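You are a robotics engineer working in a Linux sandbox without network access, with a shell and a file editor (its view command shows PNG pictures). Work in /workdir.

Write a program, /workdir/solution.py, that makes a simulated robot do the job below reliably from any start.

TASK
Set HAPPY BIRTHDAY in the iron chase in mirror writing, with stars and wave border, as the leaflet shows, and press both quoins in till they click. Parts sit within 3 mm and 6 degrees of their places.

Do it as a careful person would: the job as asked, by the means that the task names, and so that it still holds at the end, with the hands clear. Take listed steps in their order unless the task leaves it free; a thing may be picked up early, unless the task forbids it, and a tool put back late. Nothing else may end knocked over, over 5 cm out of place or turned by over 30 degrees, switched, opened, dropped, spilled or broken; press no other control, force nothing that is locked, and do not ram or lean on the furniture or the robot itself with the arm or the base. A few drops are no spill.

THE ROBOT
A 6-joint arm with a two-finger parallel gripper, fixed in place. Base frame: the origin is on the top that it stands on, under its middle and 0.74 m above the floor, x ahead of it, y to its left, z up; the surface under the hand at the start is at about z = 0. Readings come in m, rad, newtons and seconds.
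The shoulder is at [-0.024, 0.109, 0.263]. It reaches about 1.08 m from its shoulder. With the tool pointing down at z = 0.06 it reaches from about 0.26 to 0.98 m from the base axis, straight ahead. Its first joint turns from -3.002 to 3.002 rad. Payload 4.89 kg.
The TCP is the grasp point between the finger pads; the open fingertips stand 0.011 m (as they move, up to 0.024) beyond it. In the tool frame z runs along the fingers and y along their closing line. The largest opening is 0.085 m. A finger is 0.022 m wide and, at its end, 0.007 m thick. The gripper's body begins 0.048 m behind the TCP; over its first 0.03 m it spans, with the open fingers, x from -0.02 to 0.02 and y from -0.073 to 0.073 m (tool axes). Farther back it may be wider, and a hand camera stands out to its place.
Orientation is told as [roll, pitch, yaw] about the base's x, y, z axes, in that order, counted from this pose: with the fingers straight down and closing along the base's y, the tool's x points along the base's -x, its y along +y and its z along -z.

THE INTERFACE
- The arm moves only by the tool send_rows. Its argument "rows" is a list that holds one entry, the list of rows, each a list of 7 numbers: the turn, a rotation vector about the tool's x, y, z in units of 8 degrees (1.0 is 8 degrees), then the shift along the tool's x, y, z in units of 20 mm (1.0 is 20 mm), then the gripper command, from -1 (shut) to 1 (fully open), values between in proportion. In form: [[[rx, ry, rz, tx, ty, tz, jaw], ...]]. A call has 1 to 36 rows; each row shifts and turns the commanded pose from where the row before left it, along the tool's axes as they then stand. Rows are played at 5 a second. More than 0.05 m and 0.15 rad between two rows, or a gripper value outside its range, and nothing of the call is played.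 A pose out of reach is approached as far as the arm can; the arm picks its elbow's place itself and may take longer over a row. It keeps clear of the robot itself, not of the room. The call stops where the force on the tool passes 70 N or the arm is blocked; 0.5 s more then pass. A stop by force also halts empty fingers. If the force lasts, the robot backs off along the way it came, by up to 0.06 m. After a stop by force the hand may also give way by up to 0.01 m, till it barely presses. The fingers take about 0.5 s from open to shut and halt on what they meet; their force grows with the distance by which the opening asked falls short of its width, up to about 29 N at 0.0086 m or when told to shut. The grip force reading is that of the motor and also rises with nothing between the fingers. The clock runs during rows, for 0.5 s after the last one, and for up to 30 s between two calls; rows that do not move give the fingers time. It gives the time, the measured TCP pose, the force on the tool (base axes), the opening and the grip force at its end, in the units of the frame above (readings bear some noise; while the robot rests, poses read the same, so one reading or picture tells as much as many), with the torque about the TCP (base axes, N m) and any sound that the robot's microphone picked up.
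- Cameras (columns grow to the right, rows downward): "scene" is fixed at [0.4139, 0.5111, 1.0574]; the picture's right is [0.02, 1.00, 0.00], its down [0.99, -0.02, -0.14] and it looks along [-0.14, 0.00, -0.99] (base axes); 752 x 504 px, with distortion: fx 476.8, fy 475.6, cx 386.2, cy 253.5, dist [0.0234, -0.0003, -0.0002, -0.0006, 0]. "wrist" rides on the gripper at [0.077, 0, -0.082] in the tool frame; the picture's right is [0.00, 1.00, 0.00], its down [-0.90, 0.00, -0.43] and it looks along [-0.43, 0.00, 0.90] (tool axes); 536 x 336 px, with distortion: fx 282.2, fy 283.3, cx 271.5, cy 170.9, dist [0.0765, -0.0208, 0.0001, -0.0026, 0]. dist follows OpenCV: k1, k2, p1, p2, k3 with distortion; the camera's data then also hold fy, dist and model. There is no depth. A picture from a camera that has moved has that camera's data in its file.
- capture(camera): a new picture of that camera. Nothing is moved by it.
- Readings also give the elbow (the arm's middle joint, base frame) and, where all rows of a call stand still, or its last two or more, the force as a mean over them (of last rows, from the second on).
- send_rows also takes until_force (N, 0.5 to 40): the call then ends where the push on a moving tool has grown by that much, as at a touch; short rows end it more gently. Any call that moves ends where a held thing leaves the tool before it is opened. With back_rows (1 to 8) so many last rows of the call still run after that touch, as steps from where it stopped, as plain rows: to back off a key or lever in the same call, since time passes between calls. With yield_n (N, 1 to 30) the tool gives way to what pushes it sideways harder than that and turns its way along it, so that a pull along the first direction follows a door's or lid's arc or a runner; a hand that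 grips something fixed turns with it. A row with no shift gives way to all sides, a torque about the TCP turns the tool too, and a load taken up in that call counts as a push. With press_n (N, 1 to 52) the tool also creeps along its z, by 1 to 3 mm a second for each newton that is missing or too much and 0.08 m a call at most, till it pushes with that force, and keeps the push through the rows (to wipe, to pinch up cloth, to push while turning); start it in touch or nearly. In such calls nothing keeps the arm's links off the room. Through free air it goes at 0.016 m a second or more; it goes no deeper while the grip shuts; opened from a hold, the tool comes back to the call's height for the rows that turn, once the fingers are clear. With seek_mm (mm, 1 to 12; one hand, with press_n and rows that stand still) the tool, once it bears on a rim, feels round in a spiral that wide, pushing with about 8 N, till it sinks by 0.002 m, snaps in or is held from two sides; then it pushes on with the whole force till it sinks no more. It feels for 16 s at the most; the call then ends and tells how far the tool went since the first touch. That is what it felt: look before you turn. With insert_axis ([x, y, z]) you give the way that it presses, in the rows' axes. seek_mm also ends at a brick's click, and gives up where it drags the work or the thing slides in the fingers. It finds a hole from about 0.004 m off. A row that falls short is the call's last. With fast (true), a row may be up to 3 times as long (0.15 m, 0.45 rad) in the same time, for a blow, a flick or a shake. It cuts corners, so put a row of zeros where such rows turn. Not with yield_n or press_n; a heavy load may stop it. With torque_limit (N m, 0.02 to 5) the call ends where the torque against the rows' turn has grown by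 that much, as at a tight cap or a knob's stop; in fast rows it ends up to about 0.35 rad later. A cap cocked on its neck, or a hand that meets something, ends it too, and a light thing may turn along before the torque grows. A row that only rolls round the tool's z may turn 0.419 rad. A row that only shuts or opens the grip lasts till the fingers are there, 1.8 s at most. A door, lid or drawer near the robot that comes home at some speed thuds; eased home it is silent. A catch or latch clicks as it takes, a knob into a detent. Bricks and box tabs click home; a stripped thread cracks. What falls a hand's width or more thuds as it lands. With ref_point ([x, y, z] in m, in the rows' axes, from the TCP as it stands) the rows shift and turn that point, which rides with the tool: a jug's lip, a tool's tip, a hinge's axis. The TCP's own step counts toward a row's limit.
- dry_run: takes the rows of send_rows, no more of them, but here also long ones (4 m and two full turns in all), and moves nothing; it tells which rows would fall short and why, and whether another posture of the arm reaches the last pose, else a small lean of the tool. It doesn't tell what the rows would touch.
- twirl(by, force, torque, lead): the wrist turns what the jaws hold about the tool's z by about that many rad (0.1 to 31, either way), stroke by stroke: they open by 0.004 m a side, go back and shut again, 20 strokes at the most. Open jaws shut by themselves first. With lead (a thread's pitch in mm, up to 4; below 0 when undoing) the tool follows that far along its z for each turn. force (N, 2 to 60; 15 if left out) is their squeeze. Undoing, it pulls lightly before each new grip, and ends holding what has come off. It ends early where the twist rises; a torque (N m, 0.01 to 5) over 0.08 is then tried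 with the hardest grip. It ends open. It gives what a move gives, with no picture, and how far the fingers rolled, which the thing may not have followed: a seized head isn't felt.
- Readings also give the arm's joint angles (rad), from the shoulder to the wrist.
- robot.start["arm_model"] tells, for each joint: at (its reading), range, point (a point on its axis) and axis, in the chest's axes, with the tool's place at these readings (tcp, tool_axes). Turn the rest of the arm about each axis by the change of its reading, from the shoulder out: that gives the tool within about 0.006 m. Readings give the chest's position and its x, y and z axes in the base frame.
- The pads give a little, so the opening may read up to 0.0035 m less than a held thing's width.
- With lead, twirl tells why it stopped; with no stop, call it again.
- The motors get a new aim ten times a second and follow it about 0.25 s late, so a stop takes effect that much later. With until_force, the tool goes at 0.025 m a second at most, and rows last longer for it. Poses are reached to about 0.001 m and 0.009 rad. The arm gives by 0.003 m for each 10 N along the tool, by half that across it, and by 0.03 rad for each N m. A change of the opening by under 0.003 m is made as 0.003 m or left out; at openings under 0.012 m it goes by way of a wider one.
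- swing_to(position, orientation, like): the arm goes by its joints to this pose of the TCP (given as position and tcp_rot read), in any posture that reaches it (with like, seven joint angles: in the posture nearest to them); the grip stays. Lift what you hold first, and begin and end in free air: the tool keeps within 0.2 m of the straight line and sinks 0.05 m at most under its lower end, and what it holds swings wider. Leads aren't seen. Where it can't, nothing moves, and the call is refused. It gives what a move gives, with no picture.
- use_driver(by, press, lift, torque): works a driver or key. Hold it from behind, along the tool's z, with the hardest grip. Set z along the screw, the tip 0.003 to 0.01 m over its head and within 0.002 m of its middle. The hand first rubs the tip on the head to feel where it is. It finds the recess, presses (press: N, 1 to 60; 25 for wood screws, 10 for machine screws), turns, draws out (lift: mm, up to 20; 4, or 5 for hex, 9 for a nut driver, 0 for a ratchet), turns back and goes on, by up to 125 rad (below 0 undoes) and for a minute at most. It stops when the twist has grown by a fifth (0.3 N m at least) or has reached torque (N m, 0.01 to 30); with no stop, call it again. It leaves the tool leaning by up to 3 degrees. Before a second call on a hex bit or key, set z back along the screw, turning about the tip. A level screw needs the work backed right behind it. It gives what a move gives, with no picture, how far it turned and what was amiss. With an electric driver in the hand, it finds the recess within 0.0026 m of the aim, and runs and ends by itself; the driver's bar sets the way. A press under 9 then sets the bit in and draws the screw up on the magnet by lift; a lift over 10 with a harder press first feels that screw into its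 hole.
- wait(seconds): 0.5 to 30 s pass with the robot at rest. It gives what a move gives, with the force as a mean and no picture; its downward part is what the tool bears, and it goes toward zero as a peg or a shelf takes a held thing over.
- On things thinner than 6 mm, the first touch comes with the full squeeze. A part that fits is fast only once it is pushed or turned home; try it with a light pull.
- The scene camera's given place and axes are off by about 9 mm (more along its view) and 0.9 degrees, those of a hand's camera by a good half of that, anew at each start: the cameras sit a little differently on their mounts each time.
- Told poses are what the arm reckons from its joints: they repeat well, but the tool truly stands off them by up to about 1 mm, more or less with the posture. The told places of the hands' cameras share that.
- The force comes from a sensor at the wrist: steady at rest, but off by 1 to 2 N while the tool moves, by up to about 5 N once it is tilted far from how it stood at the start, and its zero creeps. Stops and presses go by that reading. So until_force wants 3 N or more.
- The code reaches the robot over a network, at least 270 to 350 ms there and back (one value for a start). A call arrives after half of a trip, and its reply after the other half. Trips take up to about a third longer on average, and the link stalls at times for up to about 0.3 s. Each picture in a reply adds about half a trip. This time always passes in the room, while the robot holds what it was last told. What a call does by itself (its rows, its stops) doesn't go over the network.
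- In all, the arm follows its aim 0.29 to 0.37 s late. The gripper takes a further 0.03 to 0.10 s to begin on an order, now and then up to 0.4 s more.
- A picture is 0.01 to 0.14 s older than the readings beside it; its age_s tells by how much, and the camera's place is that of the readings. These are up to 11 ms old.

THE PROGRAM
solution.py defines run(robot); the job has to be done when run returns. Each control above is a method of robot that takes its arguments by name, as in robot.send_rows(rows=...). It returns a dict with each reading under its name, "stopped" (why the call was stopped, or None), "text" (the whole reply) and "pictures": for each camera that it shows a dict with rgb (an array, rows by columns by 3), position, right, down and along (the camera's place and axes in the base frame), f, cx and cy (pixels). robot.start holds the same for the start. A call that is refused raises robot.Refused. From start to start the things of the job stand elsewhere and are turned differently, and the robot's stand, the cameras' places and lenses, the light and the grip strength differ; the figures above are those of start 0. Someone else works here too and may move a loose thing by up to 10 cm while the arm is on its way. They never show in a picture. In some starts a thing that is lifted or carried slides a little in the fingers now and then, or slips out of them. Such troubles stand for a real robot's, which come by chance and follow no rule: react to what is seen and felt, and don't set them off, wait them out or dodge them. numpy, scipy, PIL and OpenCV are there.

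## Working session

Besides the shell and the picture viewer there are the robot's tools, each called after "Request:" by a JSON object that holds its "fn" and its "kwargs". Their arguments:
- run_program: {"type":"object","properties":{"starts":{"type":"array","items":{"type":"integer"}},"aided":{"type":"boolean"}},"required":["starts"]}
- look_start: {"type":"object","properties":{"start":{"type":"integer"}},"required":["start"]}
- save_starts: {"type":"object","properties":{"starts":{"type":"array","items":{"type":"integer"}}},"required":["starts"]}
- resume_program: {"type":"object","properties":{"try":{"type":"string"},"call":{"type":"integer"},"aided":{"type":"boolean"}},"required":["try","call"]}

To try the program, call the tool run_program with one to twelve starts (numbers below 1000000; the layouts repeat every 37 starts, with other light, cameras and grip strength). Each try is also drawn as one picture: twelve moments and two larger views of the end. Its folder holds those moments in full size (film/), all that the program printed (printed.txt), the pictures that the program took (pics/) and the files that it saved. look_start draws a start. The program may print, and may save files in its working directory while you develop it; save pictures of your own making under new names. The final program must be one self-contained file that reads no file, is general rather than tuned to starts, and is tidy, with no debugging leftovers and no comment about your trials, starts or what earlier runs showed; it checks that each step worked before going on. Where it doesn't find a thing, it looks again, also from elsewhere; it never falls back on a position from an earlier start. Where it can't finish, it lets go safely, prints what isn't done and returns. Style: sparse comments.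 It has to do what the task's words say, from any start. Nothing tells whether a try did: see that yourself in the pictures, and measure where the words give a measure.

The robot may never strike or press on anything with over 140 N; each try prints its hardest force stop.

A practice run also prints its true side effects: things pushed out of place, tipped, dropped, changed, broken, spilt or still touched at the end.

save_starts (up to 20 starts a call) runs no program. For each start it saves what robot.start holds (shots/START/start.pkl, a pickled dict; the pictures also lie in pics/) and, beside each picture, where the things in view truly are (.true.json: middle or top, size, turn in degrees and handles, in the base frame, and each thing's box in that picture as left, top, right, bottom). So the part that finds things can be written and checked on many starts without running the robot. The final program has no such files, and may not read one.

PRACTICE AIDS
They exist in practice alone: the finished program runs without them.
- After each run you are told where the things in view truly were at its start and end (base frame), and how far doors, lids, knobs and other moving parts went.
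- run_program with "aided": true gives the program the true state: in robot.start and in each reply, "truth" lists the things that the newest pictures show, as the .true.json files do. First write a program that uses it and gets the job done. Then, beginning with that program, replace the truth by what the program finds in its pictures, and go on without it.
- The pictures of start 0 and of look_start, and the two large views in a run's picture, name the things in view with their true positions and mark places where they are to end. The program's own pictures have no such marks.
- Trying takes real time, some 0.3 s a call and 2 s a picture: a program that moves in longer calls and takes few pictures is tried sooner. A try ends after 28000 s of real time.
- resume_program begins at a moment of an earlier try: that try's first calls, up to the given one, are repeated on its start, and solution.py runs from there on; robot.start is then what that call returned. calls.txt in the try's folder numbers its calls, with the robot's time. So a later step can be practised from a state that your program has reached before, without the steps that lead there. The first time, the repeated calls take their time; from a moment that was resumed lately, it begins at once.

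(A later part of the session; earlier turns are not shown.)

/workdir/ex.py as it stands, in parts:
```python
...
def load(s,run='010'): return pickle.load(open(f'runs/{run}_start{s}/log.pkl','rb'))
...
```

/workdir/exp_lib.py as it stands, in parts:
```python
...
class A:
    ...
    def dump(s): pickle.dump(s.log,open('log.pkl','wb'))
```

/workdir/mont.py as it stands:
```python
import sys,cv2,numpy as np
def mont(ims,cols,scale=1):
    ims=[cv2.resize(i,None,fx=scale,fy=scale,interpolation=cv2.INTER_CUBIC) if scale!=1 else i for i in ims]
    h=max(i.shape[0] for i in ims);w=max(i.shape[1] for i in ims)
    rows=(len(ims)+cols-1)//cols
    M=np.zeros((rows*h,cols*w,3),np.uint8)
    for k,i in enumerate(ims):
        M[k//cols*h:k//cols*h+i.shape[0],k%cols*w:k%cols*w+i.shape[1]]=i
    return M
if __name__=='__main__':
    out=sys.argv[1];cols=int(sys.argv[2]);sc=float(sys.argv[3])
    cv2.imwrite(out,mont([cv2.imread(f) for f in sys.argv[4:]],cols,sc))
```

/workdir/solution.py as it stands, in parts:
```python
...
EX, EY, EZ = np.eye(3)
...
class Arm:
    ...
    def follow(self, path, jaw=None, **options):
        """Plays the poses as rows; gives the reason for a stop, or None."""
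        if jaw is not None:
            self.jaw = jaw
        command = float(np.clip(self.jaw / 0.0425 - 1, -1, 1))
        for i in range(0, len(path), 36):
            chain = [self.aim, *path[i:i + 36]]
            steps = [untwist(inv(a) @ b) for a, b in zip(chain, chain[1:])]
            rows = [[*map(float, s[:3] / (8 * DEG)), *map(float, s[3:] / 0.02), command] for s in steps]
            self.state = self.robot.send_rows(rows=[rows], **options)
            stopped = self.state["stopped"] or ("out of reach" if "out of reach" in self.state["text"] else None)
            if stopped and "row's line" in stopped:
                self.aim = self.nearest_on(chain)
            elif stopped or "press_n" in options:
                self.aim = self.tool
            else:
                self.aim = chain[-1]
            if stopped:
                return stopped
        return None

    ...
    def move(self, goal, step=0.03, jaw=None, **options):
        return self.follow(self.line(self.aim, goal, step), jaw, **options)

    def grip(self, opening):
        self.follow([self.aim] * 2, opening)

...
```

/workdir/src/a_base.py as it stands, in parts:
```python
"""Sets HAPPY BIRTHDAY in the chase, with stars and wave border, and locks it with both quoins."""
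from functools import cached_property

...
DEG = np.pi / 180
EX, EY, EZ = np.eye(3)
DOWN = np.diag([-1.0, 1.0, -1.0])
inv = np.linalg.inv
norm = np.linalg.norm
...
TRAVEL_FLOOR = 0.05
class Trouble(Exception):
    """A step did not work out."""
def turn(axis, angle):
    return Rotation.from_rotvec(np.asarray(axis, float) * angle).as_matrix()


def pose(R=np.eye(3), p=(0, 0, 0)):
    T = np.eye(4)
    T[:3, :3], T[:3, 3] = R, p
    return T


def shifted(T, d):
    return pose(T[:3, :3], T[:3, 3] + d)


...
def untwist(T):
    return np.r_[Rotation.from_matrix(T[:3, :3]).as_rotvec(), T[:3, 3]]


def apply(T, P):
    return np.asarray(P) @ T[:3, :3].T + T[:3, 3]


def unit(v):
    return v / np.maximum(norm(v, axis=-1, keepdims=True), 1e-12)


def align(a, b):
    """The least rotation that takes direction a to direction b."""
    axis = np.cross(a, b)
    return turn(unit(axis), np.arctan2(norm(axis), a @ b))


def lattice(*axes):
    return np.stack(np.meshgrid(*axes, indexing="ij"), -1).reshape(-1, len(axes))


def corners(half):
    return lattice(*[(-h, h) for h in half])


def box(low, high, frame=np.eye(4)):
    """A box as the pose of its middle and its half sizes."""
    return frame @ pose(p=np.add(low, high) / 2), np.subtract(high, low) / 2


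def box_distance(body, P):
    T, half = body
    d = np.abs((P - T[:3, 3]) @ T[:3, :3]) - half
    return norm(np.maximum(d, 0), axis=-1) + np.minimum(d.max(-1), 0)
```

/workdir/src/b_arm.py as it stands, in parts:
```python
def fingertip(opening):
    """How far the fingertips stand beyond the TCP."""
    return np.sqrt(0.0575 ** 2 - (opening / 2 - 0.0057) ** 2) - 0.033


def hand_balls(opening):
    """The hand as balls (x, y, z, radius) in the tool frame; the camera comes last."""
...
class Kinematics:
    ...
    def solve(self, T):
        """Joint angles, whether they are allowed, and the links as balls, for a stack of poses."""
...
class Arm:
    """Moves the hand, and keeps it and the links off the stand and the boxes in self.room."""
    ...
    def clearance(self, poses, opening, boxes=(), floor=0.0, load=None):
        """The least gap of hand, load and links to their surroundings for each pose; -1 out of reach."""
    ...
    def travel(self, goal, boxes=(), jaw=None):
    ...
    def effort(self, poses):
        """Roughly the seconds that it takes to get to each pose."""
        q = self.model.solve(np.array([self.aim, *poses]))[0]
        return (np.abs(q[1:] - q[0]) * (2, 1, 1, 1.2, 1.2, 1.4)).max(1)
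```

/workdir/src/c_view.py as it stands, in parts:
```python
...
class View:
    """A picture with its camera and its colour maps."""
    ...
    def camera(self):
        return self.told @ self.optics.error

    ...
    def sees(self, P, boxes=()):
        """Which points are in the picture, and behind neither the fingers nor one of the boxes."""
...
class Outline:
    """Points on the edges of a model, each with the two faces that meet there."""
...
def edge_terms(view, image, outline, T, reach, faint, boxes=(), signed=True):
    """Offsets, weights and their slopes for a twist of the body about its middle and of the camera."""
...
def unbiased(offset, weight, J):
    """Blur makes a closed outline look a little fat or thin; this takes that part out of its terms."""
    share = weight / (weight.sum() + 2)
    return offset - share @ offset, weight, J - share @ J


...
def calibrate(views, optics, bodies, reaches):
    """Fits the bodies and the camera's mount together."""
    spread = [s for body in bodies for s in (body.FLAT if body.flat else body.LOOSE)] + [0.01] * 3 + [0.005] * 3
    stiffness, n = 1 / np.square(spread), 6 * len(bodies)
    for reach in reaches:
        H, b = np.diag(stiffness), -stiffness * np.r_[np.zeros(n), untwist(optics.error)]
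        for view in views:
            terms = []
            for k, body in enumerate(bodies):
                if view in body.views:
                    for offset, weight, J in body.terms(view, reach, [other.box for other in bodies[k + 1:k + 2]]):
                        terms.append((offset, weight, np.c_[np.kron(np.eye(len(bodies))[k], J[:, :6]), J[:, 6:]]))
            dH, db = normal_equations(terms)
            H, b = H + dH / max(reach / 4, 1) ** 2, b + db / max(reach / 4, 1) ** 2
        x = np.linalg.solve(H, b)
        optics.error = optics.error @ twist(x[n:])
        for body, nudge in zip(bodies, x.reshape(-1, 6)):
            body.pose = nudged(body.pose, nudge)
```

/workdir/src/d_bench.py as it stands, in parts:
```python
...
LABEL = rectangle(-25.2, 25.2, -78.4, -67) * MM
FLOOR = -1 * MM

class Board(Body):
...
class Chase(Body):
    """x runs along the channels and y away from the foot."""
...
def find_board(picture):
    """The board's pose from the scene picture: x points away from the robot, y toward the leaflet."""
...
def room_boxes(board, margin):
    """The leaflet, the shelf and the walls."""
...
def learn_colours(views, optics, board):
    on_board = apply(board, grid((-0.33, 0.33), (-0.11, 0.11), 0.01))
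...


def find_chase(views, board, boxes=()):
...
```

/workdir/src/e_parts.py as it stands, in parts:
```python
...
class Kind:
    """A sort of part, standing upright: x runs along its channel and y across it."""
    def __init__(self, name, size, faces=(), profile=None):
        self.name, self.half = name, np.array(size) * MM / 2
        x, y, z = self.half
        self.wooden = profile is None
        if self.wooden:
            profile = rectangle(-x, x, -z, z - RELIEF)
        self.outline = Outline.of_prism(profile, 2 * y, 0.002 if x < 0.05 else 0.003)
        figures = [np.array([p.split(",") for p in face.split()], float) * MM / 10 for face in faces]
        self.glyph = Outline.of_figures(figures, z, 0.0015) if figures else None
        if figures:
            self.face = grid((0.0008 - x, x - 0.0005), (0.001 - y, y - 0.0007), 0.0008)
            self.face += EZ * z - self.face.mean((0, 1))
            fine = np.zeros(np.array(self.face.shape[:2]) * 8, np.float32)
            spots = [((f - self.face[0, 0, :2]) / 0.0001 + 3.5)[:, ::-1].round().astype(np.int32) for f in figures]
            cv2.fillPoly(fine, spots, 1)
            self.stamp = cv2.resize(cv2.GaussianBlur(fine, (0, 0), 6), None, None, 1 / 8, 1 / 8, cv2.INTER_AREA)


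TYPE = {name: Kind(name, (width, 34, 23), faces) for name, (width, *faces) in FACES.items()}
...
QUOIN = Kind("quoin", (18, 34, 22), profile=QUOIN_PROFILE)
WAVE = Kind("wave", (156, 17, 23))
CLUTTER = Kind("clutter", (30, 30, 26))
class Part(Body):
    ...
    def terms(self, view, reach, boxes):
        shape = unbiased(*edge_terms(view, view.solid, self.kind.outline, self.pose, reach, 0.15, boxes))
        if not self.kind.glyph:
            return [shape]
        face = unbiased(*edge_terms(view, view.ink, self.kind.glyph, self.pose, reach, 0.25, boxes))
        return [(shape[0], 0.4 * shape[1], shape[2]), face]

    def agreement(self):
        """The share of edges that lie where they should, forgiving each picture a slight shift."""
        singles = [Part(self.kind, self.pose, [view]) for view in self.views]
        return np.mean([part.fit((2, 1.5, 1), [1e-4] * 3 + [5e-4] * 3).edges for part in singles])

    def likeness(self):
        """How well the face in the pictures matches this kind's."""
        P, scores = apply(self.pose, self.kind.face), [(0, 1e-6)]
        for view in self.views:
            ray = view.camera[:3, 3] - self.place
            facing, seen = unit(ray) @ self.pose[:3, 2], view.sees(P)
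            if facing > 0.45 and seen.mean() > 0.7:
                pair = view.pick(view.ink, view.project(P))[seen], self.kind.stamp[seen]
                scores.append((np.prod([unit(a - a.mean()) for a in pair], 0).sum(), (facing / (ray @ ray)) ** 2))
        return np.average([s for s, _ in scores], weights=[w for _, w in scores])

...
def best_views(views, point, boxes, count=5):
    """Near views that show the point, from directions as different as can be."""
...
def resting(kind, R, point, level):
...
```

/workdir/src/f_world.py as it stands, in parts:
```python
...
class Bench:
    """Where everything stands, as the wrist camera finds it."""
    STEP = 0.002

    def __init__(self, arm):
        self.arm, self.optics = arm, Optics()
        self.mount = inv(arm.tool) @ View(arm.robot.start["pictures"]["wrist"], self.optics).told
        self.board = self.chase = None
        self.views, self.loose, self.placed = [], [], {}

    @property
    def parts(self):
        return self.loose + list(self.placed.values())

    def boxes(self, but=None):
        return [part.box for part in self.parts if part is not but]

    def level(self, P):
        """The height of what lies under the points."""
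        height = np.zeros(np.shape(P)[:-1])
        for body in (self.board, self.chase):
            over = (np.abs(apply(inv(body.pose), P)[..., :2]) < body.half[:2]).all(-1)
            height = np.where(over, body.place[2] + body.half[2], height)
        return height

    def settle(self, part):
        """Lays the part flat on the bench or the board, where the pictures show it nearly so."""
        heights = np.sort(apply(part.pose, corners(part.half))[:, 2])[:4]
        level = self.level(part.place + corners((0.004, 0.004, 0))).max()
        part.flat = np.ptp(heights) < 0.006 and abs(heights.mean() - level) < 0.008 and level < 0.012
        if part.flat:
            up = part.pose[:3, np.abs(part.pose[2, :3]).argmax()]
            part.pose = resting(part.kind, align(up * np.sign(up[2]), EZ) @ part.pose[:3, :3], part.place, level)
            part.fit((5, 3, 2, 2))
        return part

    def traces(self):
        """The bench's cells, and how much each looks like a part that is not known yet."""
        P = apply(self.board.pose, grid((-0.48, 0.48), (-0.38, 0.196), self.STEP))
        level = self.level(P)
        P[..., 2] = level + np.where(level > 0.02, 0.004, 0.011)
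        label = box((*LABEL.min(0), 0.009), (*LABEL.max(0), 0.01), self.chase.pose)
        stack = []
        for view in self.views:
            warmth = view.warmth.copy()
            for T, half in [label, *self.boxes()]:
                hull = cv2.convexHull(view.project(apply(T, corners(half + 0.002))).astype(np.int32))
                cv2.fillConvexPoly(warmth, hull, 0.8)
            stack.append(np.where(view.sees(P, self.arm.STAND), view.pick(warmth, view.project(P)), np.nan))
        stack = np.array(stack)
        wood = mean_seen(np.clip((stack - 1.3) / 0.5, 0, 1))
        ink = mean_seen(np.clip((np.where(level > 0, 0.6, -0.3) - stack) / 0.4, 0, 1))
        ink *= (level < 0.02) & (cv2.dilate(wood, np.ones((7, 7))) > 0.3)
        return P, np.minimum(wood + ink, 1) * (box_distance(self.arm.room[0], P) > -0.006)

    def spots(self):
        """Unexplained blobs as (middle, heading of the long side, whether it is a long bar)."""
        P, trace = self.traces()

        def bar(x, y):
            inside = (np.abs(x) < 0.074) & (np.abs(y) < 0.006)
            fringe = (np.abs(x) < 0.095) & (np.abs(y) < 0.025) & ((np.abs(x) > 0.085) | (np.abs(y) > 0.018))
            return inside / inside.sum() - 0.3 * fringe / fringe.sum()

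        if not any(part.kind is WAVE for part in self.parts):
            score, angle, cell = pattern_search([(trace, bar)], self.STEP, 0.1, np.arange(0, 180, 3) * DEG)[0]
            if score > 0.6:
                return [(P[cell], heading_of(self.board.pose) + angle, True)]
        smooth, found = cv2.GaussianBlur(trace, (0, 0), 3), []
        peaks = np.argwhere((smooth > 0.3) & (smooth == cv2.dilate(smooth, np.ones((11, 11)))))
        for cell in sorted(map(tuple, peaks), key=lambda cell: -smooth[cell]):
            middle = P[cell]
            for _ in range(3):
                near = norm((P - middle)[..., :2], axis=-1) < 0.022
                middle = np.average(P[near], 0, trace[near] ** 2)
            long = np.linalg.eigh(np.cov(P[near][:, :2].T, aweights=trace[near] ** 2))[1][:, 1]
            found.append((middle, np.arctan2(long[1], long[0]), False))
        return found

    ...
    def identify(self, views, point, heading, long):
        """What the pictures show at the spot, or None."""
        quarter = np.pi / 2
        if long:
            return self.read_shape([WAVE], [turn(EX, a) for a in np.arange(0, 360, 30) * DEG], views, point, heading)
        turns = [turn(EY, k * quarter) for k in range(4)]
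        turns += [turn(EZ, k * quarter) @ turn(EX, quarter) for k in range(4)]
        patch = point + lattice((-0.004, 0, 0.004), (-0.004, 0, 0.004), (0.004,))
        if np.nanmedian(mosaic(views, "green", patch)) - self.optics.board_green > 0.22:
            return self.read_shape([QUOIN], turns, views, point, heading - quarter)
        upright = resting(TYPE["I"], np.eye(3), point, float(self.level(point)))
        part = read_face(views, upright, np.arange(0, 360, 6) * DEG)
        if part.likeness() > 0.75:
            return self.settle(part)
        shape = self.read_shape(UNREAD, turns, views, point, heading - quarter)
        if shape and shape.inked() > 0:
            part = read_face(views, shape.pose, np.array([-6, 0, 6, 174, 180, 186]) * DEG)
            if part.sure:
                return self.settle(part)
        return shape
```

```bash
cd /workdir; cat >> src/f_world.py <<'E'
    def snap(self):
        picture = self.arm.robot.capture(camera="wrist")["pictures"]["wrist"]
        return View(picture, self.optics, (self.arm.tool, self.arm.opening))

    def look(self, point, direction=-EZ, distance=0.15, q6=None):
        """Pictures the point from about that direction and distance; gives a list of one view, or of none."""
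        arm, cameras, cost = self.arm, [], []
        side = unit(np.cross(direction, (0.3, 1, 0.1)))
        rolls = np.array([turn(EZ, a) @ DOWN for a in np.arange(0, 360, 15) * DEG])
        for off, round_about in [(0, 0), *lattice((12, 24, 36, 48), range(0, 360, 45))]:
            ray = turn(direction, round_about * DEG) @ turn(side, off * DEG) @ direction
            for far in (1, 1.2, 1.5):
                cameras += [pose(R, point - ray * distance * far) for R in align(-EZ, ray) @ rolls]
                cost += [off / 8 + 8 * (far - 1)] * len(rolls)
        tools = np.array(cameras) @ inv(self.mount)
        cost += 0.5 * arm.effort(tools) + 2 * tools[:, 2, 2]
        if q6 is not None:
            cost += 3 * np.abs(arm.model.solve(tools)[0][:, 5] - q6)
        cost[arm.clearance(tools, 0.085, self.boxes(), TRAVEL_FLOOR) < 0.01] = np.inf
        for k in np.argsort(cost)[:21:10]:
            if np.isfinite(cost[k]):
                try:
                    arm.travel(tools[k], self.boxes(), 0.085)
                except Trouble as trouble:
                    print("Trying another viewpoint:", trouble)
                    continue
                self.views.append(self.snap())
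                return self.views[-1:]
        return []

    def sweep(self, lanes):
        for y in lanes:
            stations = apply(self.board.pose, lattice(np.linspace(-0.36, 0.36, 5), (y,), (0,)))
            gaps = norm(stations - self.arm.tool[:3, 3], axis=1)
            for point in stations[::1 if gaps[0] < gaps[-1] else -1]:
                self.look(point, distance=0.25)

    def survey(self):
        """Pictures the whole bench, learns the camera, and finds the board, the chase and the parts."""
        arm, self.views = self.arm, []
        if not self.surveyed:
            self.board = Board(find_board(arm.robot.capture(camera="scene")["pictures"]["scene"]))
            arm.room = room_boxes(self.board.pose, 0.035)
        self.sweep((-0.25, -0.07))
        self.board.views = self.views
        if not self.surveyed:
            learn_colours(self.views, self.optics, self.board.pose)
            calibrate(self.views, self.optics, [self.board], (40, 40, 40, 30, 30, 20, 20, 12, 12, 8, 8, 5))
            if self.board.fit((4, 3)).edges < 0.3:
                raise Trouble("the board is not found")
            arm.room = room_boxes(self.board.pose, 0)
        self.sweep((0.1,))
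        for point in apply(self.board.pose, lattice(np.arange(-0.42, 0.45, 0.06), np.arange(-0.32, 0.17, 0.06), (0.01,))):
            around = point + corners((0.025, 0.025, 0))
            free = min(box_distance(body, point) for body in arm.STAND) > 0.03
            if free and not np.any([view.sees(around) for view in self.views], 0).all():
                self.look(point, distance=0.25)
        if self.surveyed:
            self.board.fit((20, 12, 8, 5, 3))
            self.take_stock(self.views)
            return
        self.chase = find_chase(self.views, self.board.pose)
        for q6, distance in ((-2.4, 0.2), (-0.8, 0.27), (0.8, 0.2), (2.4, 0.27)):
            self.look(self.chase.place, distance=distance, q6=q6)
        self.chase = find_chase(self.views, self.board.pose)
        calibrate(self.views, self.optics, [self.board, self.chase], (6, 5, 4, 3, 3, 2, 2))
        if self.chase.fit((2,)).edges < 0.25:
            raise Trouble("the chase is not found")
        self.surveyed = True
        self.find_parts()
        letters = [part for part in self.loose if part.flat and part.kind.glyph]
        calibrate(self.views, self.optics, [self.board, self.chase, *letters], (3, 3, 2, 2))
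        for part in self.loose:
            part.fit((3, 2, 2))

    def search(self, point):
        """Looks afresh at the surroundings of the point and at the chase."""
        self.views = []
        for place in (point, self.chase.place):
            for q6 in (-1.5, 1.5):
                self.look(place * (1, 1, 0), distance=0.26, q6=q6)
        self.take_stock(self.views)

    def take_stock(self, views):
        """Drops what the views do not bear out, and adds what is new in them."""
        if not self.follow_chase(views):
            found = find_chase(views, self.board.pose)
            if found.edges < 0.25:
                raise Trouble("the chase is not found")
            self.move_chase(found.pose)
        self.placed = {slot: part for slot, part in self.placed.items() if self.seated(slot, views) is not False}
        for part in list(self.loose):
            near = best_views(views, part.place, self.boxes(part))
            if near and not (part.sure and self.confirm(part, near)):
                self.loose.remove(part)
        self.find_parts()

    def move_chase(self, T):
        for part in self.placed.values():
            part.pose = T @ inv(self.chase.pose) @ part.pose
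        self.chase.pose = T

    def follow_chase(self, views, boxes=()):
        """Refits the chase near its known place, and tells whether it is there."""
        spread = (0.01, 0.01, 0.03, 0.004, 0.004, 0.002)
        chase = Chase(self.chase.pose, views).fit((8, 6, 4, 3, 2, 2), spread, boxes=[*boxes, *self.boxes()])
        self.last_chase = chase.edges
        if chase.edges > 0.25:
            self.move_chase(chase.pose)
        return chase.edges > 0.25

    def confirm(self, part, views):
        """Refits a loose part, and tells whether it still lies about where it did."""
        spread = None if part.flat else (0.03, 0.03, 0.1, 0.004, 0.004, 0.001)
        seen = Part(part.kind, part.pose, views)
        seen.flat = part.flat
        seen.fit((8, 6, 4, 3, 2, 2), spread, boxes=self.boxes(part))
        self.last_seen = seen
        if seen.shown():
            part.pose = seen.pose
        return seen.shown()

    def seated(self, slot, views):
        """Whether the slot's part sits in its place; None if the views do not show the place."""
        part, target = self.placed[slot], self.chase.pose @ slot.seat
        views = best_views(views, target[:3, 3] + EZ * 0.008, ())
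        if not views:
            return None
        seen = Part(part.kind, part.pose, views)
        seen.fit((6, 4, 3, 2, 2), (0.03, 0.03, 0.05, 0.003, 0.002, 0.002), target[:3, :3], self.boxes(part) + self.chase.bars)
        miss = untwist(inv(target) @ seen.pose)
        self.last_seen, self.last_miss = seen, miss
        if not seen.shown() or norm(miss[3:]) > 0.005 or norm(miss[:3]) > 6 * DEG:
            return False
        part.pose = seen.pose
        return True

    def find_parts(self):
        voids = []
        for _ in range(5):
            spots = self.spots(self.views, voids)
            if not spots:
                break
            while spots:
                spot = spots.pop(np.argmin([norm(point - self.arm.tool[:3, 3]) for point, *_ in spots]))
                if all(box_distance(body, spot[0]) > 0.003 for body in self.boxes()):
                    part = self.identify(best_views(self.views, spot[0], self.boxes()), *spot)
                    part = part if part and part.certain else self.study(*spot)
                    if part:
                        self.loose.append(part)
                    else:
                        voids.append(box(spot[0] - 0.02, spot[0] + 0.02))

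    def study(self, point, heading, long):
        """Looks closely from one side after another till it is plain what lies at the spot; None if nothing does."""
        distance = 0.2 if long else 0.15
        views = self.look(point, distance=distance)
        near = [spot for spot in self.spots(views, (), long) if norm((spot[0] - point)[:2]) < 0.03]
        if not near:
            return None
        point, heading, long = min(near, key=lambda spot: norm(spot[0] - point))
        part = self.identify(views, point, heading, long)
        sides = (0, 180, 90, 270) if part and part.kind is QUOIN else (90, 270, 0, 180)
        for side in sides:
            if part and part.certain:
                break
            views += self.look(point, unit(turn(EZ, heading + side * DEG) @ EX * 1.1 - EZ), distance)
            part = self.identify(views, point, heading, long)
        return part or Part(CLUTTER, resting(CLUTTER, np.eye(3), point, float(self.level(point))))


E
python3 - <<'E'
s=open('/workdir/src/f_world.py').read()
s=s.replace("self.board = self.chase = None\n","self.board = self.chase = None\n        self.surveyed = False\n")
s=s.replace("def traces(self):","def traces(self, views, voids):").replace("        for view in self.views:\n            warmth","        for view in views:\n            warmth").replace("[label, *self.boxes()]","[label, *voids, *self.boxes()]")
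s=s.replace("def spots(self):","def spots(self, views, voids, bars=True):").replace("        P, trace = self.traces()\n","        if not views:\n            return []\n        P, trace = self.traces(views, voids)\n")
s=s.replace("if not any(part.kind is WAVE for part in self.parts):","if bars and not any(part.kind is WAVE for part in self.parts):")
s=s.replace('''        quarter = np.pi / 2
        if long:''','''        quarter = np.pi / 2
        if not views:
            return None
        if long:''')
open('/workdir/src/f_world.py','w').write(s)
s=open('/workdir/src/e_parts.py').read()
s=s.replace('''    def agreement(self)''','''    @property
    def certain(self):
        return self.sure and (self.flat or len(self.views) > 2)

    @property
    def up(self):
        """The part's own axis that points most nearly upward."""
        row = self.pose[2, :3]
        return np.sign(row) * (np.arange(3) == np.abs(row).argmax())

    def shown(self):
        """Whether the pictures bear the pose out."""
        facing = max(unit(view.camera[:3, 3] - self.place) @ self.pose[:3, 2] for view in self.views)
        if self.kind.glyph and facing > 0.55:
            return self.likeness() > 0.75
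        return Part(self.kind.blank, self.pose, self.views).fit((2,), [1e-5] * 6).edges > 0.25

    def agreement(self)''')
s=s.replace('''        self.outline = Outline.of_prism''','''        self.flank = profile[profile[:, 0] > x - 1e-6, 1]
        self.blank = Kind(name, size) if faces else self
        self.outline = Outline.of_prism''')
s=s.replace('''        face = unbiased(*edge_terms(view, view.ink, self.kind.glyph, self.pose, reach, 0.25, boxes))
        return [(shape[0], 0.4 * shape[1], shape[2]), face]''','''        face = unbiased(*edge_terms(view, view.ink, self.kind.glyph, self.pose, reach, 0.25, boxes))
        return [(shape[0], 0.4 * shape[1], shape[2]), face]''')
open('/workdir/src/e_parts.py','w').write(s)
s=open('/workdir/src/f_world.py').read()
s=s.replace('''            up = part.pose[:3, np.abs(part.pose[2, :3]).argmax()]
            part.pose = resting(part.kind, align(up * np.sign(up[2]), EZ) @ part.pose[:3, :3], part.place, level)
''','''            R = part.pose[:3, :3]
            part.pose = resting(part.kind, align(R @ part.up, EZ) @ R, part.place, level)
''')
open('/workdir/src/f_world.py','w').write(s)
E
cat > src/g_plan.py <<'E'
HOVER = 0.055
HALF_TURN = pose(turn(EZ, np.pi))


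class Slot:
    """A part's place in the chase's frame."""

    def __init__(self, kind, channel, x, before=None):
        self.kind, self.channel, self.before = kind, channel, before
        self.seat = pose(p=(x, CHANNELS[channel][:, 1].mean(), FLOOR + kind.half[2]))


def forme():
    """The slots in the order of work. In mirror writing each line begins at the right."""
    slots, quoins, end = [], [], CHANNELS[0][:, 0].max()
    for channel, line in enumerate(("*HAPPY*", "BIRTHDAY")):
        edge, before = end, None
        for letter in line:
            before = Slot(TYPE[letter], channel, edge - TYPE[letter].half[0], before)
            slots.append(before)
            edge -= 2 * TYPE[letter].half[0]
        quoins.append(Slot(QUOIN, channel, (edge - end) / 2, before))
    return slots + [Slot(WAVE, 2, 0)] + quoins


class Grasp:
    """A tool pose in the part's frame, with the part's width between the fingers."""

    def __init__(self, tool, width, margin=0.006):
        self.tool, self.width, self.opening = tool, width, width + 2 * margin


def hover(T):
    """The pose above T from which open fingers come down beside a part."""
    return shifted(T, HOVER * unit(EZ - T[2, 1] * T[:3, 1]))


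def as_balls(half, T):
    P = lattice(*[np.linspace(-h, h, int(h / 0.012) + 2) for h in half])
    return np.c_[apply(T, P), np.zeros(len(P))]


def turns_to_upright(kind, up):
    if up[2] or (kind is WAVE and up[1]):
        return 0 if up[2] > 0 else 2
    return 1


@cache
def grasps(kind, axis):
    """Tool poses that close along the axis and cover enough of the part, with a cost for each."""
    low, high = np.r_[-kind.half[:2], kind.flank.min()], np.r_[kind.half[:2], kind.flank.max()]
    face = lattice(*[(0,) if k == axis else np.arange(low[k] + 0.001, high[k], 0.002) for k in range(3)])
    tips = lattice(*[(0,) if k == axis else np.linspace(-h - 0.004, h + 0.004, 13) for k, h in enumerate(kind.half)])
    y, tools, costs = np.eye(3)[axis], [], []
    for angle in np.arange(0, 360, 10) * DEG:
        z = turn(y, angle) @ np.roll(y, 1)
        x = np.cross(y, z)
        offset = face - tips[:, None]
        covered = (np.abs(offset @ x) < 0.011) & (np.abs(offset @ z + 0.015) < 0.015)
        area = covered.sum(1) * 4
        lever = norm(covered @ face, axis=1) / np.maximum(covered.sum(1), 1)
        for k in np.flatnonzero(area > 70):
            T = pose(np.c_[x, y, z], tips[k] - z * fingertip(2 * kind.half[axis]))
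            tools += [T, T @ HALF_TURN]
            costs += [300 / min(area[k], 260) + lever[k] / 0.03 + (axis == 2) * 0.5] * 2
    return np.array(tools), np.array(costs)


class Planner:
    """Chooses how to take a part, and where to put it down if it cannot go straight into the chase."""

    def __init__(self, bench):
        self.bench, self.arm = bench, bench.arm

    def obstacles(self, part):
        return [self.bench.board.box, *self.bench.chase.bars, *self.bench.boxes(part)]

    def room_for(self, tools, width, opening, boxes):
        """The hand's least clearance while it comes down to the poses and shuts."""
        gap = self.arm.clearance(tools, width, boxes)
        for share in (0, 0.3, 1):
            free = gap > 0
            if free.any():
                raised = tools[free] + share * np.array([hover(T) - T for T in tools[free]])
                gap[free] = np.minimum(gap[free], self.arm.clearance(raised, opening, boxes))
        return gap

    def setting_grasp(self, part, T, slot=None):
        """A grasp from straight above that leaves the part's right side free, and the part's pose that goes with it."""
        kind, width, options = part.kind, 2 * part.half[1], []
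        x = 0 if kind is WAVE else part.half[0] - 0.013
        for turned in (T, T @ HALF_TURN) if kind in (TYPE["I"], QUOIN, WAVE) else (T,):
            for roll, margin in lattice((0, np.pi), (0.006, 0.003)):
                tool = pose(turn(EZ, roll) @ DOWN, (x, 0, part.half[2] - 0.0095 + fingertip(width)))
                grasp, taken = Grasp(tool, width, margin), np.array([turned @ tool])
                gap = self.room_for(taken, width, grasp.opening, self.obstacles(part))[0]
                cost = self.arm.effort(taken)[0] + (margin < 0.006) * 10
                if slot:
                    put = self.bench.chase.pose @ slot.seat @ tool
                    gap = min(gap, self.arm.clearance([put, hover(put)], width).min())
                    cost += np.abs(np.diff(self.arm.model.solve(np.array([taken[0], put]))[0][:, 5]))[0]
                if gap > 0.002:
                    options.append((cost, grasp, turned))
        return min(options, key=lambda option: option[0])[1:] if options else None

    def pickups(self, part, T, up):
        """Grasps that can take the part at the pose T and put it down with its axis up upward, the best first."""
        options = []
        for axis in range(3):
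            width = 2 * part.half[axis]
            if up[axis] or abs(T[2, axis]) > 0.6 or width > 0.06:
                continue
            tools, costs = grasps(part.kind, axis)
            lean, landing_lean = -tools[:, :3, 2] @ T[2, :3], -tools[:, :3, 2] @ up
            balls = hand_balls(width)
            heights = (up @ tools[:, :3, :3]) @ balls[:, :3].T + (tools[:, :3, 3] @ up)[:, None] - balls[:, 3]
            above = heights.min(1) + np.abs(up) @ part.half
            keep = (lean > 0.3) & (landing_lean > 0.3) & (above > 0.002)
            tools, costs, above = tools[keep], (costs + 2 * (1 - lean) + 2 * (1 - landing_lean))[keep], above[keep]
            if not keep.any():
                continue
            for margin in (0.006, 0.003):
                taken = T @ tools
                gap = self.room_for(taken, width, width + 2 * margin, self.obstacles(part))
                gap[self.arm.clearance(taken, width + 2 * margin, [(T, part.half)]) < 0.002] = 0
                total = costs + 0.1 * self.arm.effort(taken) + (margin < 0.006)
                total += np.maximum(0.004 - gap, 0) / 0.002 + np.maximum(0.004 - above, 0) / 0.002
                options += [(total[k], Grasp(tools[k], width, margin)) for k in np.flatnonzero(gap > 0.0015)]
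        return [grasp for _, grasp in sorted(options, key=lambda option: option[0])]

    def landings(self, part, up):
        """Free, level places for the part with its axis up upward, with a cost for each."""
        bench = self.bench
        spots = lattice(np.arange(-0.3, 0.35, 0.03), np.arange(-0.3, 0.11, 0.03), (0,))
        places = apply(bench.board.pose, spots)
        turns = np.array([turn(EZ, a) @ align(up, EZ) for a in np.arange(0, 360, 30) * DEG])
        reach = norm(places[:, :2] - self.arm.model.origin[:2], axis=1)
        levels = bench.level(places)
        poses = np.array([resting(part.kind, R, p, level) for p, level in zip(places, levels) for R in turns])
        cost = np.repeat(3 * norm(places - bench.chase.place, axis=1) + 20 * (reach - 0.58) ** 2 + (levels == 0), len(turns))
        halo = as_balls((part.half + 0.015) * (up == 0), np.eye(4))[:, :3]
        P = halo @ poses[:, :3, :3].transpose(0, 2, 1) + poses[:, None, :3, 3]
        level = bench.level(P)
        P[..., 2] = 0.015
        gap = np.min([box_distance(body, P).min(1) for body in [bench.chase.box, *bench.boxes(part), *self.arm.STAND]], 0)
        keep = (np.ptp(level, axis=1) == 0) & (gap > 0.012)
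        return poses[keep], (cost + np.maximum(0.04 - gap, 0) / 0.015)[keep]

    def transfers(self, part, T, up):
        """Yields grasps and the poses in which they can put the part down."""
        options = self.pickups(part, T, up)
        if not options:
            return
        poses, cost = self.landings(part, up)
        for grasp in options[:200:10]:
            put = poses @ grasp.tool
            good = np.flatnonzero(self.arm.clearance(put, grasp.opening, self.obstacles(part)) > 0.0015)
            if not len(good):
                continue
            q = self.arm.model.solve(np.array([T @ grasp.tool, *put[good]]))[0]
            total = cost[good] + 0.2 * np.abs(q[1:] - q[0]).max(1) + 2 * np.maximum(np.abs(q[1:, 5]) - 2.6, 0)
            for k in good[np.argsort(total)][:60:4]:
                if self.arm.clearance([hover(put[k])], grasp.opening, self.obstacles(part), 0.02)[0] > 0.008:
                    yield grasp, poses[k]

    def transfer(self, part, T=None, moves=4):
        """The first grasp and landing of a way to get the part upright and free to be set; None if there is none."""
        T = part.pose if T is None else T
        now = Part(part.kind, T).up
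        turns = turns_to_upright(part.kind, now)
        ups = [[EZ], [EZ], [EX, -EX]][turns]
        for up in ups + [now] * (0 < turns < moves):
            for grasp, landing in islice(self.transfers(part, T, up), 8):
                if self.setting_grasp(part, landing) if up[2] > 0 else self.transfer(part, landing, turns_to_upright(part.kind, up)):
                    return grasp, landing
        return None


E
sed -i 's/from functools import cached_property/from functools import cache, cached_property\nfrom itertools import islice/' src/a_base.py
cat > t_plan.py <<'E'
exec(open('/workdir/ex.py').read())
import json
class R:pass
for s in map(int,sys.argv[1:]):
    st=pickle.load(open(f'shots/{s}/start.pkl','rb'));r=R();r.start=st;arm=Arm(r);b=Bench(arm);T={}
    for c in('scene','wrist'):
        for t in json.load(open(f'shots/{s}/pics/000_{c}.true.json'))['things']:T[(t['name'],tuple(t['centre']))]=t
    b.board=Board(find_board(st['pictures']['scene']));arm.room=room_boxes(b.board.pose,0)
    ch=[t for t in T.values() if 'chase' in t['name']]
    if not ch:print(s,'no chase');continue
    b.chase=Chase(pose(turn(EZ,ch[0]['yaw']*DEG),ch[0]['centre']),[]);pl=Planner(b);out=[]
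    for sl in forme():
        g=max(arm.clearance([b.chase.pose@sl.seat@pose(turn(EZ,a)@DOWN,(0,0,.025+h)) for h in(0,.055)],.034,floor=-1).min() for a in(0,np.pi));out.append(g)
    print(s,round(min(out)*1e3),apply(inv(b.board.pose),b.chase.place)[:2],apply(inv(b.board.pose),arm.model.origin)[:2])
E
python3 t_plan.py $(seq 0 36)
```

```text
0 96 [ 0.001 -0.032] [-0.51  -0.358]
1 65 [-0.007 -0.031] [-0.519 -0.307]
2 8 [ 0.006 -0.105] [-0.504 -0.196]
3 146 [ 0.027 -0.066] [-0.564 -0.25 ]
4 84 [ 0.018 -0.073] [-0.509 -0.336]
5 64 [-0.071 -0.15 ] [-0.563 -0.226]
6 30 [ 0.001 -0.112] [-0.534 -0.262]
7 66 [-0.025 -0.063] [-0.547 -0.286]
8 83 [-0.016 -0.041] [-0.576 -0.256]
9 104 [-0.058 -0.048] [-0.531 -0.357]
10 94 [ 0.   -0.04] [-0.522 -0.349]
11 57 [ 0.026 -0.089] [-0.525 -0.257]
12 78 [-0.018 -0.129] [-0.512 -0.276]
13 60 [-0.01  -0.095] [-0.41  -0.255]
14 95 [ 0.026 -0.041] [-0.497 -0.349]
15 -25 [ 0.014 -0.044] [-0.53  -0.168]
16 105 [ 0.01 -0.04] [-0.501 -0.367]
17 94 [-0.008 -0.04 ] [-0.531 -0.349]
18 30 [-0.031 -0.094] [-0.576 -0.22 ]
19 156 [ 0.004 -0.043] [-0.496 -0.318]
20 132 [ 0.005 -0.144] [-0.495 -0.307]
21 34 [-0.037 -0.092] [-0.584 -0.218]
22 19 [ 0.002 -0.023] [-0.558 -0.238]
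23 26 [ 0.031 -0.121] [-0.564 -0.262]
24 30 [-0.019 -0.017] [-0.533 -0.258]
25 90 [-0.013 -0.036] [-0.535 -0.344]
26 142 [ 0.01  -0.045] [-0.382 -0.294]
27 21 [ 0.    -0.023] [-0.51  -0.238]
28 83 [-0.018 -0.041] [-0.528 -0.256]
29 90 [ 0.034 -0.116] [-0.503 -0.307]
30 57 [-0.024 -0.113] [-0.538 -0.261]
31 102 [-0.015 -0.091] [-0.522 -0.34 ]
32 79 [ 0.024 -0.107] [-0.57  -0.256]
33 57 [ 0.03  -0.129] [-0.52  -0.244]
34 81 [ 0.031 -0.065] [-0.57  -0.244]
35 156 [-0.02  -0.031] [-0.52  -0.306]
36 126 [ 0.015 -0.062] [-0.497 -0.388]
```

```bash
cd /workdir; cat > src/h_job.py <<'E'
class Compositor:
    """Carries out the job, slot by slot."""

    def __init__(self, robot):
        self.arm = Arm(robot)
        self.bench = Bench(self.arm)
        self.planner = Planner(self.bench)
        self.slots = forme()
        self.locked = set()
        self.held = self.grasp = self.in_hand = None
        self.focus = None

    def lower(self, goal, force, step):
        """Moves straight to the goal; tells whether a touch ended the move."""
        return self.checked(self.arm.move(goal, step, until_force=force))

    def checked(self, stopped):
        if stopped and ("left the tool" in stopped or "blocked" in stopped or "out of reach" in stopped):
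            raise Trouble(stopped)
        return bool(stopped)

    def rise(self):
        self.checked(self.arm.move(hover(self.arm.aim), 0.015))

    def take(self, part, grasp, turned=np.eye(4)):
        """Picks the part up; gives False if a last look shows that the plan has to be made anew."""
        arm, bench, planned = self.arm, self.bench, part.pose
        self.focus = part.place
        arm.travel(hover(planned @ turned @ grasp.tool), bench.boxes(), grasp.opening)
        view = bench.snap()
        ok = bench.confirm(part, [view])
        log("confirm", part.kind.name, ok, bench.last_seen, untwist(inv(planned) @ bench.last_seen.pose))
        if not ok:
            bench.loose.remove(part)
            raise Trouble(f"'{part.kind.name}' is not where it was")
        if norm(apply(part.pose, corners(part.half)) - apply(planned, corners(part.half)), axis=1).max() > 0.004:
            return False
        goal = part.pose @ turned @ grasp.tool
        touched = self.checked(arm.follow([hover(goal), *arm.line(hover(goal), goal, 0.005)], until_force=8))
        if touched and norm(arm.tool[:3, 3] - goal[:3, 3]) > 0.003:
            bench.loose.remove(part)
            raise Trouble("the fingers met something")
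        self.in_hand = inv(arm.tool) @ part.pose @ turned
        bench.loose.remove(part)
        arm.grip(0)
        log("grip", arm.opening, grasp.width, untwist(inv(goal) @ arm.tool))
        if not -0.0045 < arm.opening - grasp.width < 0.003:
            arm.grip(grasp.opening)
            raise Trouble(f"'{part.kind.name}' is not between the fingers as planned")
        R, p = self.in_hand[:3, :3], self.in_hand[:3, 3]
        closing = R[:, np.abs(R[1]).argmax()]
        self.in_hand = pose(align(closing * np.sign(closing[1]), EY) @ R, p * (1, 0, 1))
        self.held, self.grasp, arm.load = part, grasp, as_balls(part.half, self.in_hand)
        self.rise()
        return True

    def inspect(self):
        """Pictures the held part and measures how it sits between the fingers."""
        view, tool, part = self.bench.snap(), self.arm.tool, self.held
        if abs(self.arm.opening - self.grasp.width) > 0.005:
            raise Trouble("the held thing left the tool")
        seen = Part(part.kind, tool @ self.in_hand, [view])
        seen.fit((12, 10, 7, 5, 3, 2, 2), (0.002, 0.1, 0.002, 0.003, 0.001, 0.003), tool[:3, :3])
        log("inspect", seen.shown(), seen, untwist(inv(tool) @ seen.pose @ inv(self.in_hand))[:3], (inv(tool) @ seen.pose)[:3, 3] - self.in_hand[:3, 3])
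        if seen.shown():
            self.in_hand = inv(tool) @ seen.pose
            self.arm.load = as_balls(part.half, self.in_hand)
        return view

    def let_go(self):
        T = self.arm.tool @ self.in_hand
        self.held, self.arm.load = None, np.zeros((0, 4))
        self.arm.grip(self.grasp.width + 0.008)
        self.rise()
        return T

    def put_down(self, landing):
        arm, bench, part = self.arm, self.bench, self.held
        arm.travel(hover(landing @ inv(self.in_hand)), bench.boxes())
        self.inspect()
        self.focus, goal = landing[:3, 3], landing @ inv(self.in_hand)
        if self.checked(arm.follow([hover(goal), *arm.line(hover(goal), shifted(goal, 0.006 * EZ), 0.005)], until_force=8)):
            self.rise()
            raise Trouble("something is in the way of putting a part down")
        self.lower(shifted(goal, -0.006 * EZ), 3, 0.001)
        T = self.let_go()
        long = T[:3, int(part.kind is not WAVE)]
        if part.kind is WAVE and abs(long[2]) > 0.9:
            part.pose, part.flat = resting(WAVE, landing[:3, :3], T[:3, 3], float(bench.level(T[:3, 3]))), True
            bench.loose.append(part)
            return
        bench.views = []
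        part = bench.study(T[:3, 3], np.arctan2(long[1], long[0]), part.kind is WAVE)
        log("staged", part, untwist(inv(landing) @ T))
        if part is None:
            raise Trouble("a part is not where it was put down")
        bench.loose.append(part)

    def steer(self, goal, normal):
        """Trims the hand's place across the normal till it reads as the goal does."""
        arm = self.arm
        for _ in range(3):
            miss = goal[:3, 3] - arm.tool[:3, 3]
            miss -= normal * (miss @ normal)
            log("steer", miss @ self.bench.chase.pose[:3, :3])
            if norm(miss) < 0.001 and abs(miss @ self.bench.chase.pose[:3, 1]) < 0.0003:
                break
            self.checked(arm.follow([shifted(arm.aim, 0.8 * miss)]))

    def height(self, slot, point=(0, 0, 0)):
        """How far a point of the held part is above where it belongs."""
        return (apply(inv(self.bench.chase.pose @ slot.seat) @ self.arm.tool @ self.in_hand, point) - point)[2]

    def sink(self, slot, depth, point=(0, 0, 0)):
        """Lowers the held part till the point is that far above its place, feeling for the channel on the way."""
        arm, normal = self.arm, self.bench.chase.pose[:3, 2]
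        touched = self.lower(shifted(arm.aim, normal * (depth - self.height(slot, point))), 4, 0.001)
        log("sink", touched, self.height(slot, point), (inv(self.bench.chase.pose @ slot.seat) @ arm.tool @ self.in_hand)[:2, 3], arm.state["force"])
        if touched and self.height(slot, point) > DEPTH - 0.0025:
            self.checked(arm.follow([arm.aim] * 3, press_n=8, seek_mm=3, insert_axis=list(-normal @ arm.aim[:3, :3])))
            log("seek", arm.state["stopped"], self.height(slot, point), (inv(self.bench.chase.pose @ slot.seat) @ arm.tool @ self.in_hand)[:2, 3])
        return self.height(slot, point) < DEPTH - 0.0025

    def slide(self, slot, beyond):
        """Slides the held part to the right till it touches."""
        arm, seat = self.arm, self.bench.chase.pose @ slot.seat
        for force in (3, 6):
            short = (seat[:3, 3] - (arm.tool @ self.in_hand)[:3, 3]) @ seat[:3, 0]
            touched = self.lower(shifted(arm.aim, seat[:3, 0] * (short + beyond)), force, 0.001)
            short = (seat[:3, 3] - (arm.tool @ self.in_hand)[:3, 3]) @ seat[:3, 0]
            log("slide", touched, short, np.array(arm.state["force"]) @ seat[:3, :3])
            if short < 0.0015:
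                break

    def insert(self, slot):
        arm, bench, kind = self.arm, self.bench, slot.kind
        lead = pose(p=(-0.004 * (kind is not QUOIN), 0, 0))
        tip = np.array([1, 0, -1]) * kind.half
        if kind is WAVE:
            lead = lead @ pose(p=tip) @ pose(turn(EY, 4 * DEG)) @ pose(p=-tip)

        def held_at(height):
            return bench.chase.pose @ slot.seat @ pose(p=EZ * height) @ lead @ inv(self.in_hand)

        for attempt in range(3):
            arm.travel(held_at(0.04), bench.boxes())
            self.focus = bench.chase.place
            view = self.inspect()
            before = bench.chase.pose
            found = bench.follow_chase([view], [(arm.tool @ self.in_hand, kind.half)])
            log("chase", bench.last_chase, untwist(inv(before) @ bench.chase.pose))
            if not found:
                raise Trouble("the chase is not where it was")
            normal, brink = bench.chase.pose[:3, 2], held_at(DEPTH + 0.003)
            if not self.checked(arm.follow([held_at(0.035), *arm.line(held_at(0.035), brink, 0.005)], until_force=6)):
                self.steer(brink, normal)
                if self.sink(slot, 0.005 if kind is WAVE else -0.002, tip):
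                    break
            self.checked(arm.move(shifted(arm.aim, 0.03 * normal), 0.01))
        else:
            raise Trouble(f"'{kind.name}' does not go into its channel")
        if kind is WAVE:
            self.slide(slot, 0.002)
            pivot = arm.aim @ self.in_hand @ pose(p=tip)
            level = [pivot @ pose(turn(EY, -a * DEG)) @ pose(p=-tip) @ inv(self.in_hand) for a in np.linspace(0, 4, 13)]
            touched = self.checked(arm.follow(level, until_force=8))
            log("level", touched, untwist(inv(bench.chase.pose @ slot.seat) @ arm.tool @ self.in_hand), arm.state["moment"])
            self.lower(shifted(arm.aim, -normal * (self.height(slot) + 0.002)), 8, 0.001)
            log("down", untwist(inv(bench.chase.pose @ slot.seat) @ arm.tool @ self.in_hand), arm.state["moment"])
        elif kind is not QUOIN:
            self.checked(arm.follow([shifted(arm.aim, normal * 0.002)]))
            self.slide(slot, 0.002)
        part = self.held
        part.pose = self.let_go()
        part.pose = bench.chase.pose @ slot.seat
        bench.placed[slot] = part
        view = bench.snap()
        bench.follow_chase([view])
        ok = bench.seated(slot, [view])
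        log("seated", kind.name, ok, bench.last_seen, bench.last_miss, bench.last_chase)
        if ok is False:
            raise Trouble(f"'{kind.name}' does not sit in its place")

    def press(self, slot):
        """Presses the quoin in with the shut fingertips."""
        arm, bench = self.arm, self.bench
        self.focus = bench.chase.place
        seat = bench.chase.pose @ slot.seat
        top = seat @ pose(p=(0, 0, QUOIN.half[2] + fingertip(0) + 0.012))
        tools = np.array([top @ pose(turn(EZ, a) @ DOWN) for a in (np.pi / 2, -np.pi / 2)])
        goal = tools[(arm.effort(tools) + 100 * (arm.clearance(tools, 0) < 0)).argmin()]
        arm.travel(hover(goal), bench.boxes(), 0)
        self.lower(goal, 6, 0.005)
        for force in (10, 20, 30, 40):
            self.lower(shifted(arm.aim, -seat[:3, 2] * 0.03), 10, 0.001)
            log("press", force, apply(inv(seat), apply(arm.tool, EZ * fingertip(0))), arm.state["force"], arm.state["text"][-200:])
            if "click" in arm.state["text"]:
                self.locked.add(slot)
                break
        self.rise()
        if slot not in self.locked:
            raise Trouble("the quoin did not click")

    def shift(self, part):
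        """Moves the part to a free place, turning it toward upright."""
        plan = self.planner.transfer(part)
        if plan is None:
            part.sure = False
            self.focus = part.place
            raise Trouble(f"'{part.kind.name}' cannot be taken where it lies")
        grasp, landing = plan
        log("shift", part, part.pose[2, :3], "lean", -(part.pose @ grasp.tool)[2, 2], -(landing @ grasp.tool)[2, 2], "to", landing[2, :3], apply(inv(self.bench.board.pose), landing[:3, 3]))
        if self.take(part, grasp):
            self.put_down(landing)

    def fill(self, slot):
        """Takes the next step toward filling the slot."""
        bench = self.bench
        fitting = [part for part in bench.loose if part.kind is slot.kind]
        if not fitting and slot.kind.glyph:
            fitting = [part for part in bench.loose if part.kind in UNREAD]
        if not fitting:
            self.focus = None
            raise Trouble(f"'{slot.kind.name}' is not found")
        for part in sorted(fitting, key=lambda part: norm(part.place - bench.chase.place)):
            plan = part.kind is slot.kind and part.up[2] > 0 and self.planner.setting_grasp(part, part.pose, slot)
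            if plan:
                grasp, turned = plan
                if self.take(part, grasp, inv(part.pose) @ turned):
                    self.insert(slot)
                return
        self.shift(fitting[0])

    def step(self):
        """Does what is next; gives False when nothing is left."""
        bench = self.bench
        strays = [part for part in bench.loose if part.kind is not CLUTTER and bench.level(part.place) > 0.012]
        empty = [slot for slot in self.slots if slot not in bench.placed]
        unlocked = [slot for slot in self.slots if slot.kind is QUOIN and slot not in self.locked]
        if strays:
            self.shift(strays[0])
        elif empty:
            self.fill(empty[0])
        elif unlocked:
            self.press(unlocked[0])
        return bool(strays or empty or unlocked)

    def free_hand(self):
        """Puts down what is held, and lifts the hand clear."""
        arm = self.arm
        arm.aim = arm.tool
        if self.held and abs(arm.opening - self.grasp.width) < 0.005:
            up = Part(self.held.kind, arm.tool @ self.in_hand).up
            poses, cost = self.planner.landings(self.held, up)
            cost[arm.clearance(poses @ inv(self.in_hand), self.grasp.opening, self.planner.obstacles(None)) < 0] = np.inf
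            self.put_down(poses[cost.argmin()])
        self.held, arm.load = None, np.zeros((0, 4))
        if arm.clearance([arm.aim], arm.opening, floor=TRAVEL_FLOOR)[0] < 0:
            arm.move(hover(arm.aim), 0.015)

    def work(self):
        stale = True
        for _ in range(6):
            try:
                self.free_hand()
                if self.focus is None:
                    self.bench.survey()
                else:
                    self.bench.search(self.focus)
                for part in self.bench.loose:
                    log("part", part, apply(inv(self.bench.board.pose), part.place), part.pose[2, :3])
                for _ in range(80):
                    if not self.step():
                        return
            except Trouble as trouble:
                print("Looking again:", trouble)
                log("trouble", self.arm.state["time"])
                if self.held:
                    self.focus = self.arm.tool[:3, 3]


def run(robot):
    job = Compositor(robot)
    job.work()
    job.free_hand()
    print("done", len(job.bench.placed), len(job.locked), job.arm.state["time"])
E
sed -i 's/^FLOOR = -1 \* MM/DEPTH = 10.5 * MM\nFLOOR = CHASE_HALF[2] - DEPTH/' src/d_bench.py
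cat > src/dev_tail.py <<'E'


# ---- development wrapper ----
import pickle, time, traceback
np.set_printoptions(precision=1, suppress=True, linewidth=200)
_job = run
_LOG = []


def _fmt(x):
    if isinstance(x, Part):
        like = f" L{x.likeness():.2f}" if x.kind.glyph and x.views else ""
        return f"<{x.kind.name}{round(x.half[0]*2e3) if x.kind.name=='?' else ''} e{x.edges:.2f}{like} v{len(x.views)}{' sure'*bool(x.sure)}{' flat'*bool(x.flat)} {getattr(x,'note',[])[:4] or ''}>"
    if isinstance(x, np.ndarray):
        return str(x * 1e3) if np.abs(x).max() < 1.01 else str(x)
    if isinstance(x, float):
        return f"{x*1e3:.1f}m" if abs(x) < 0.1 else f"{x:.2f}"
    return str(x)


def log(*a):
    print(len(_LOG), *map(_fmt, a), flush=True)


class _Spy:
    def __init__(self, robot):
        self._r, self.start, self.Refused = robot, robot.start, robot.Refused

    def __getattr__(self, name):
        def call(**k):
            r = getattr(self._r, name)(**k)
            _LOG.append((name, k, r))
            return r
        return call


def run(robot):
    t0 = time.process_time()
    try:
        _job(_Spy(robot))
    except Exception:
        print(traceback.format_exc())
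    print("cpu", round(time.process_time() - t0), "calls", len(_LOG), "pictures", sum(n == "capture" for n, *_ in _LOG))
    if not getattr(robot, "replay", False):
        pickle.dump((robot.start, _LOG), open("log.pkl", "wb"))
E
cat > build.sh <<'E'
#!/bin/bash
cd /workdir; cat src/?_*.py > solution.py
[ "$1" = dev ] && cat src/dev_tail.py >> solution.py
python3 -m py_compile solution.py
E
chmod +x build.sh; ./build.sh dev; python3 -m pyflakes solution.py 2>&1 | head; df -h /workdir | tail -1
```

```text
python3.13: No module named pyflakes
/dev/vda        252G  2.2G   79G   3% /
```

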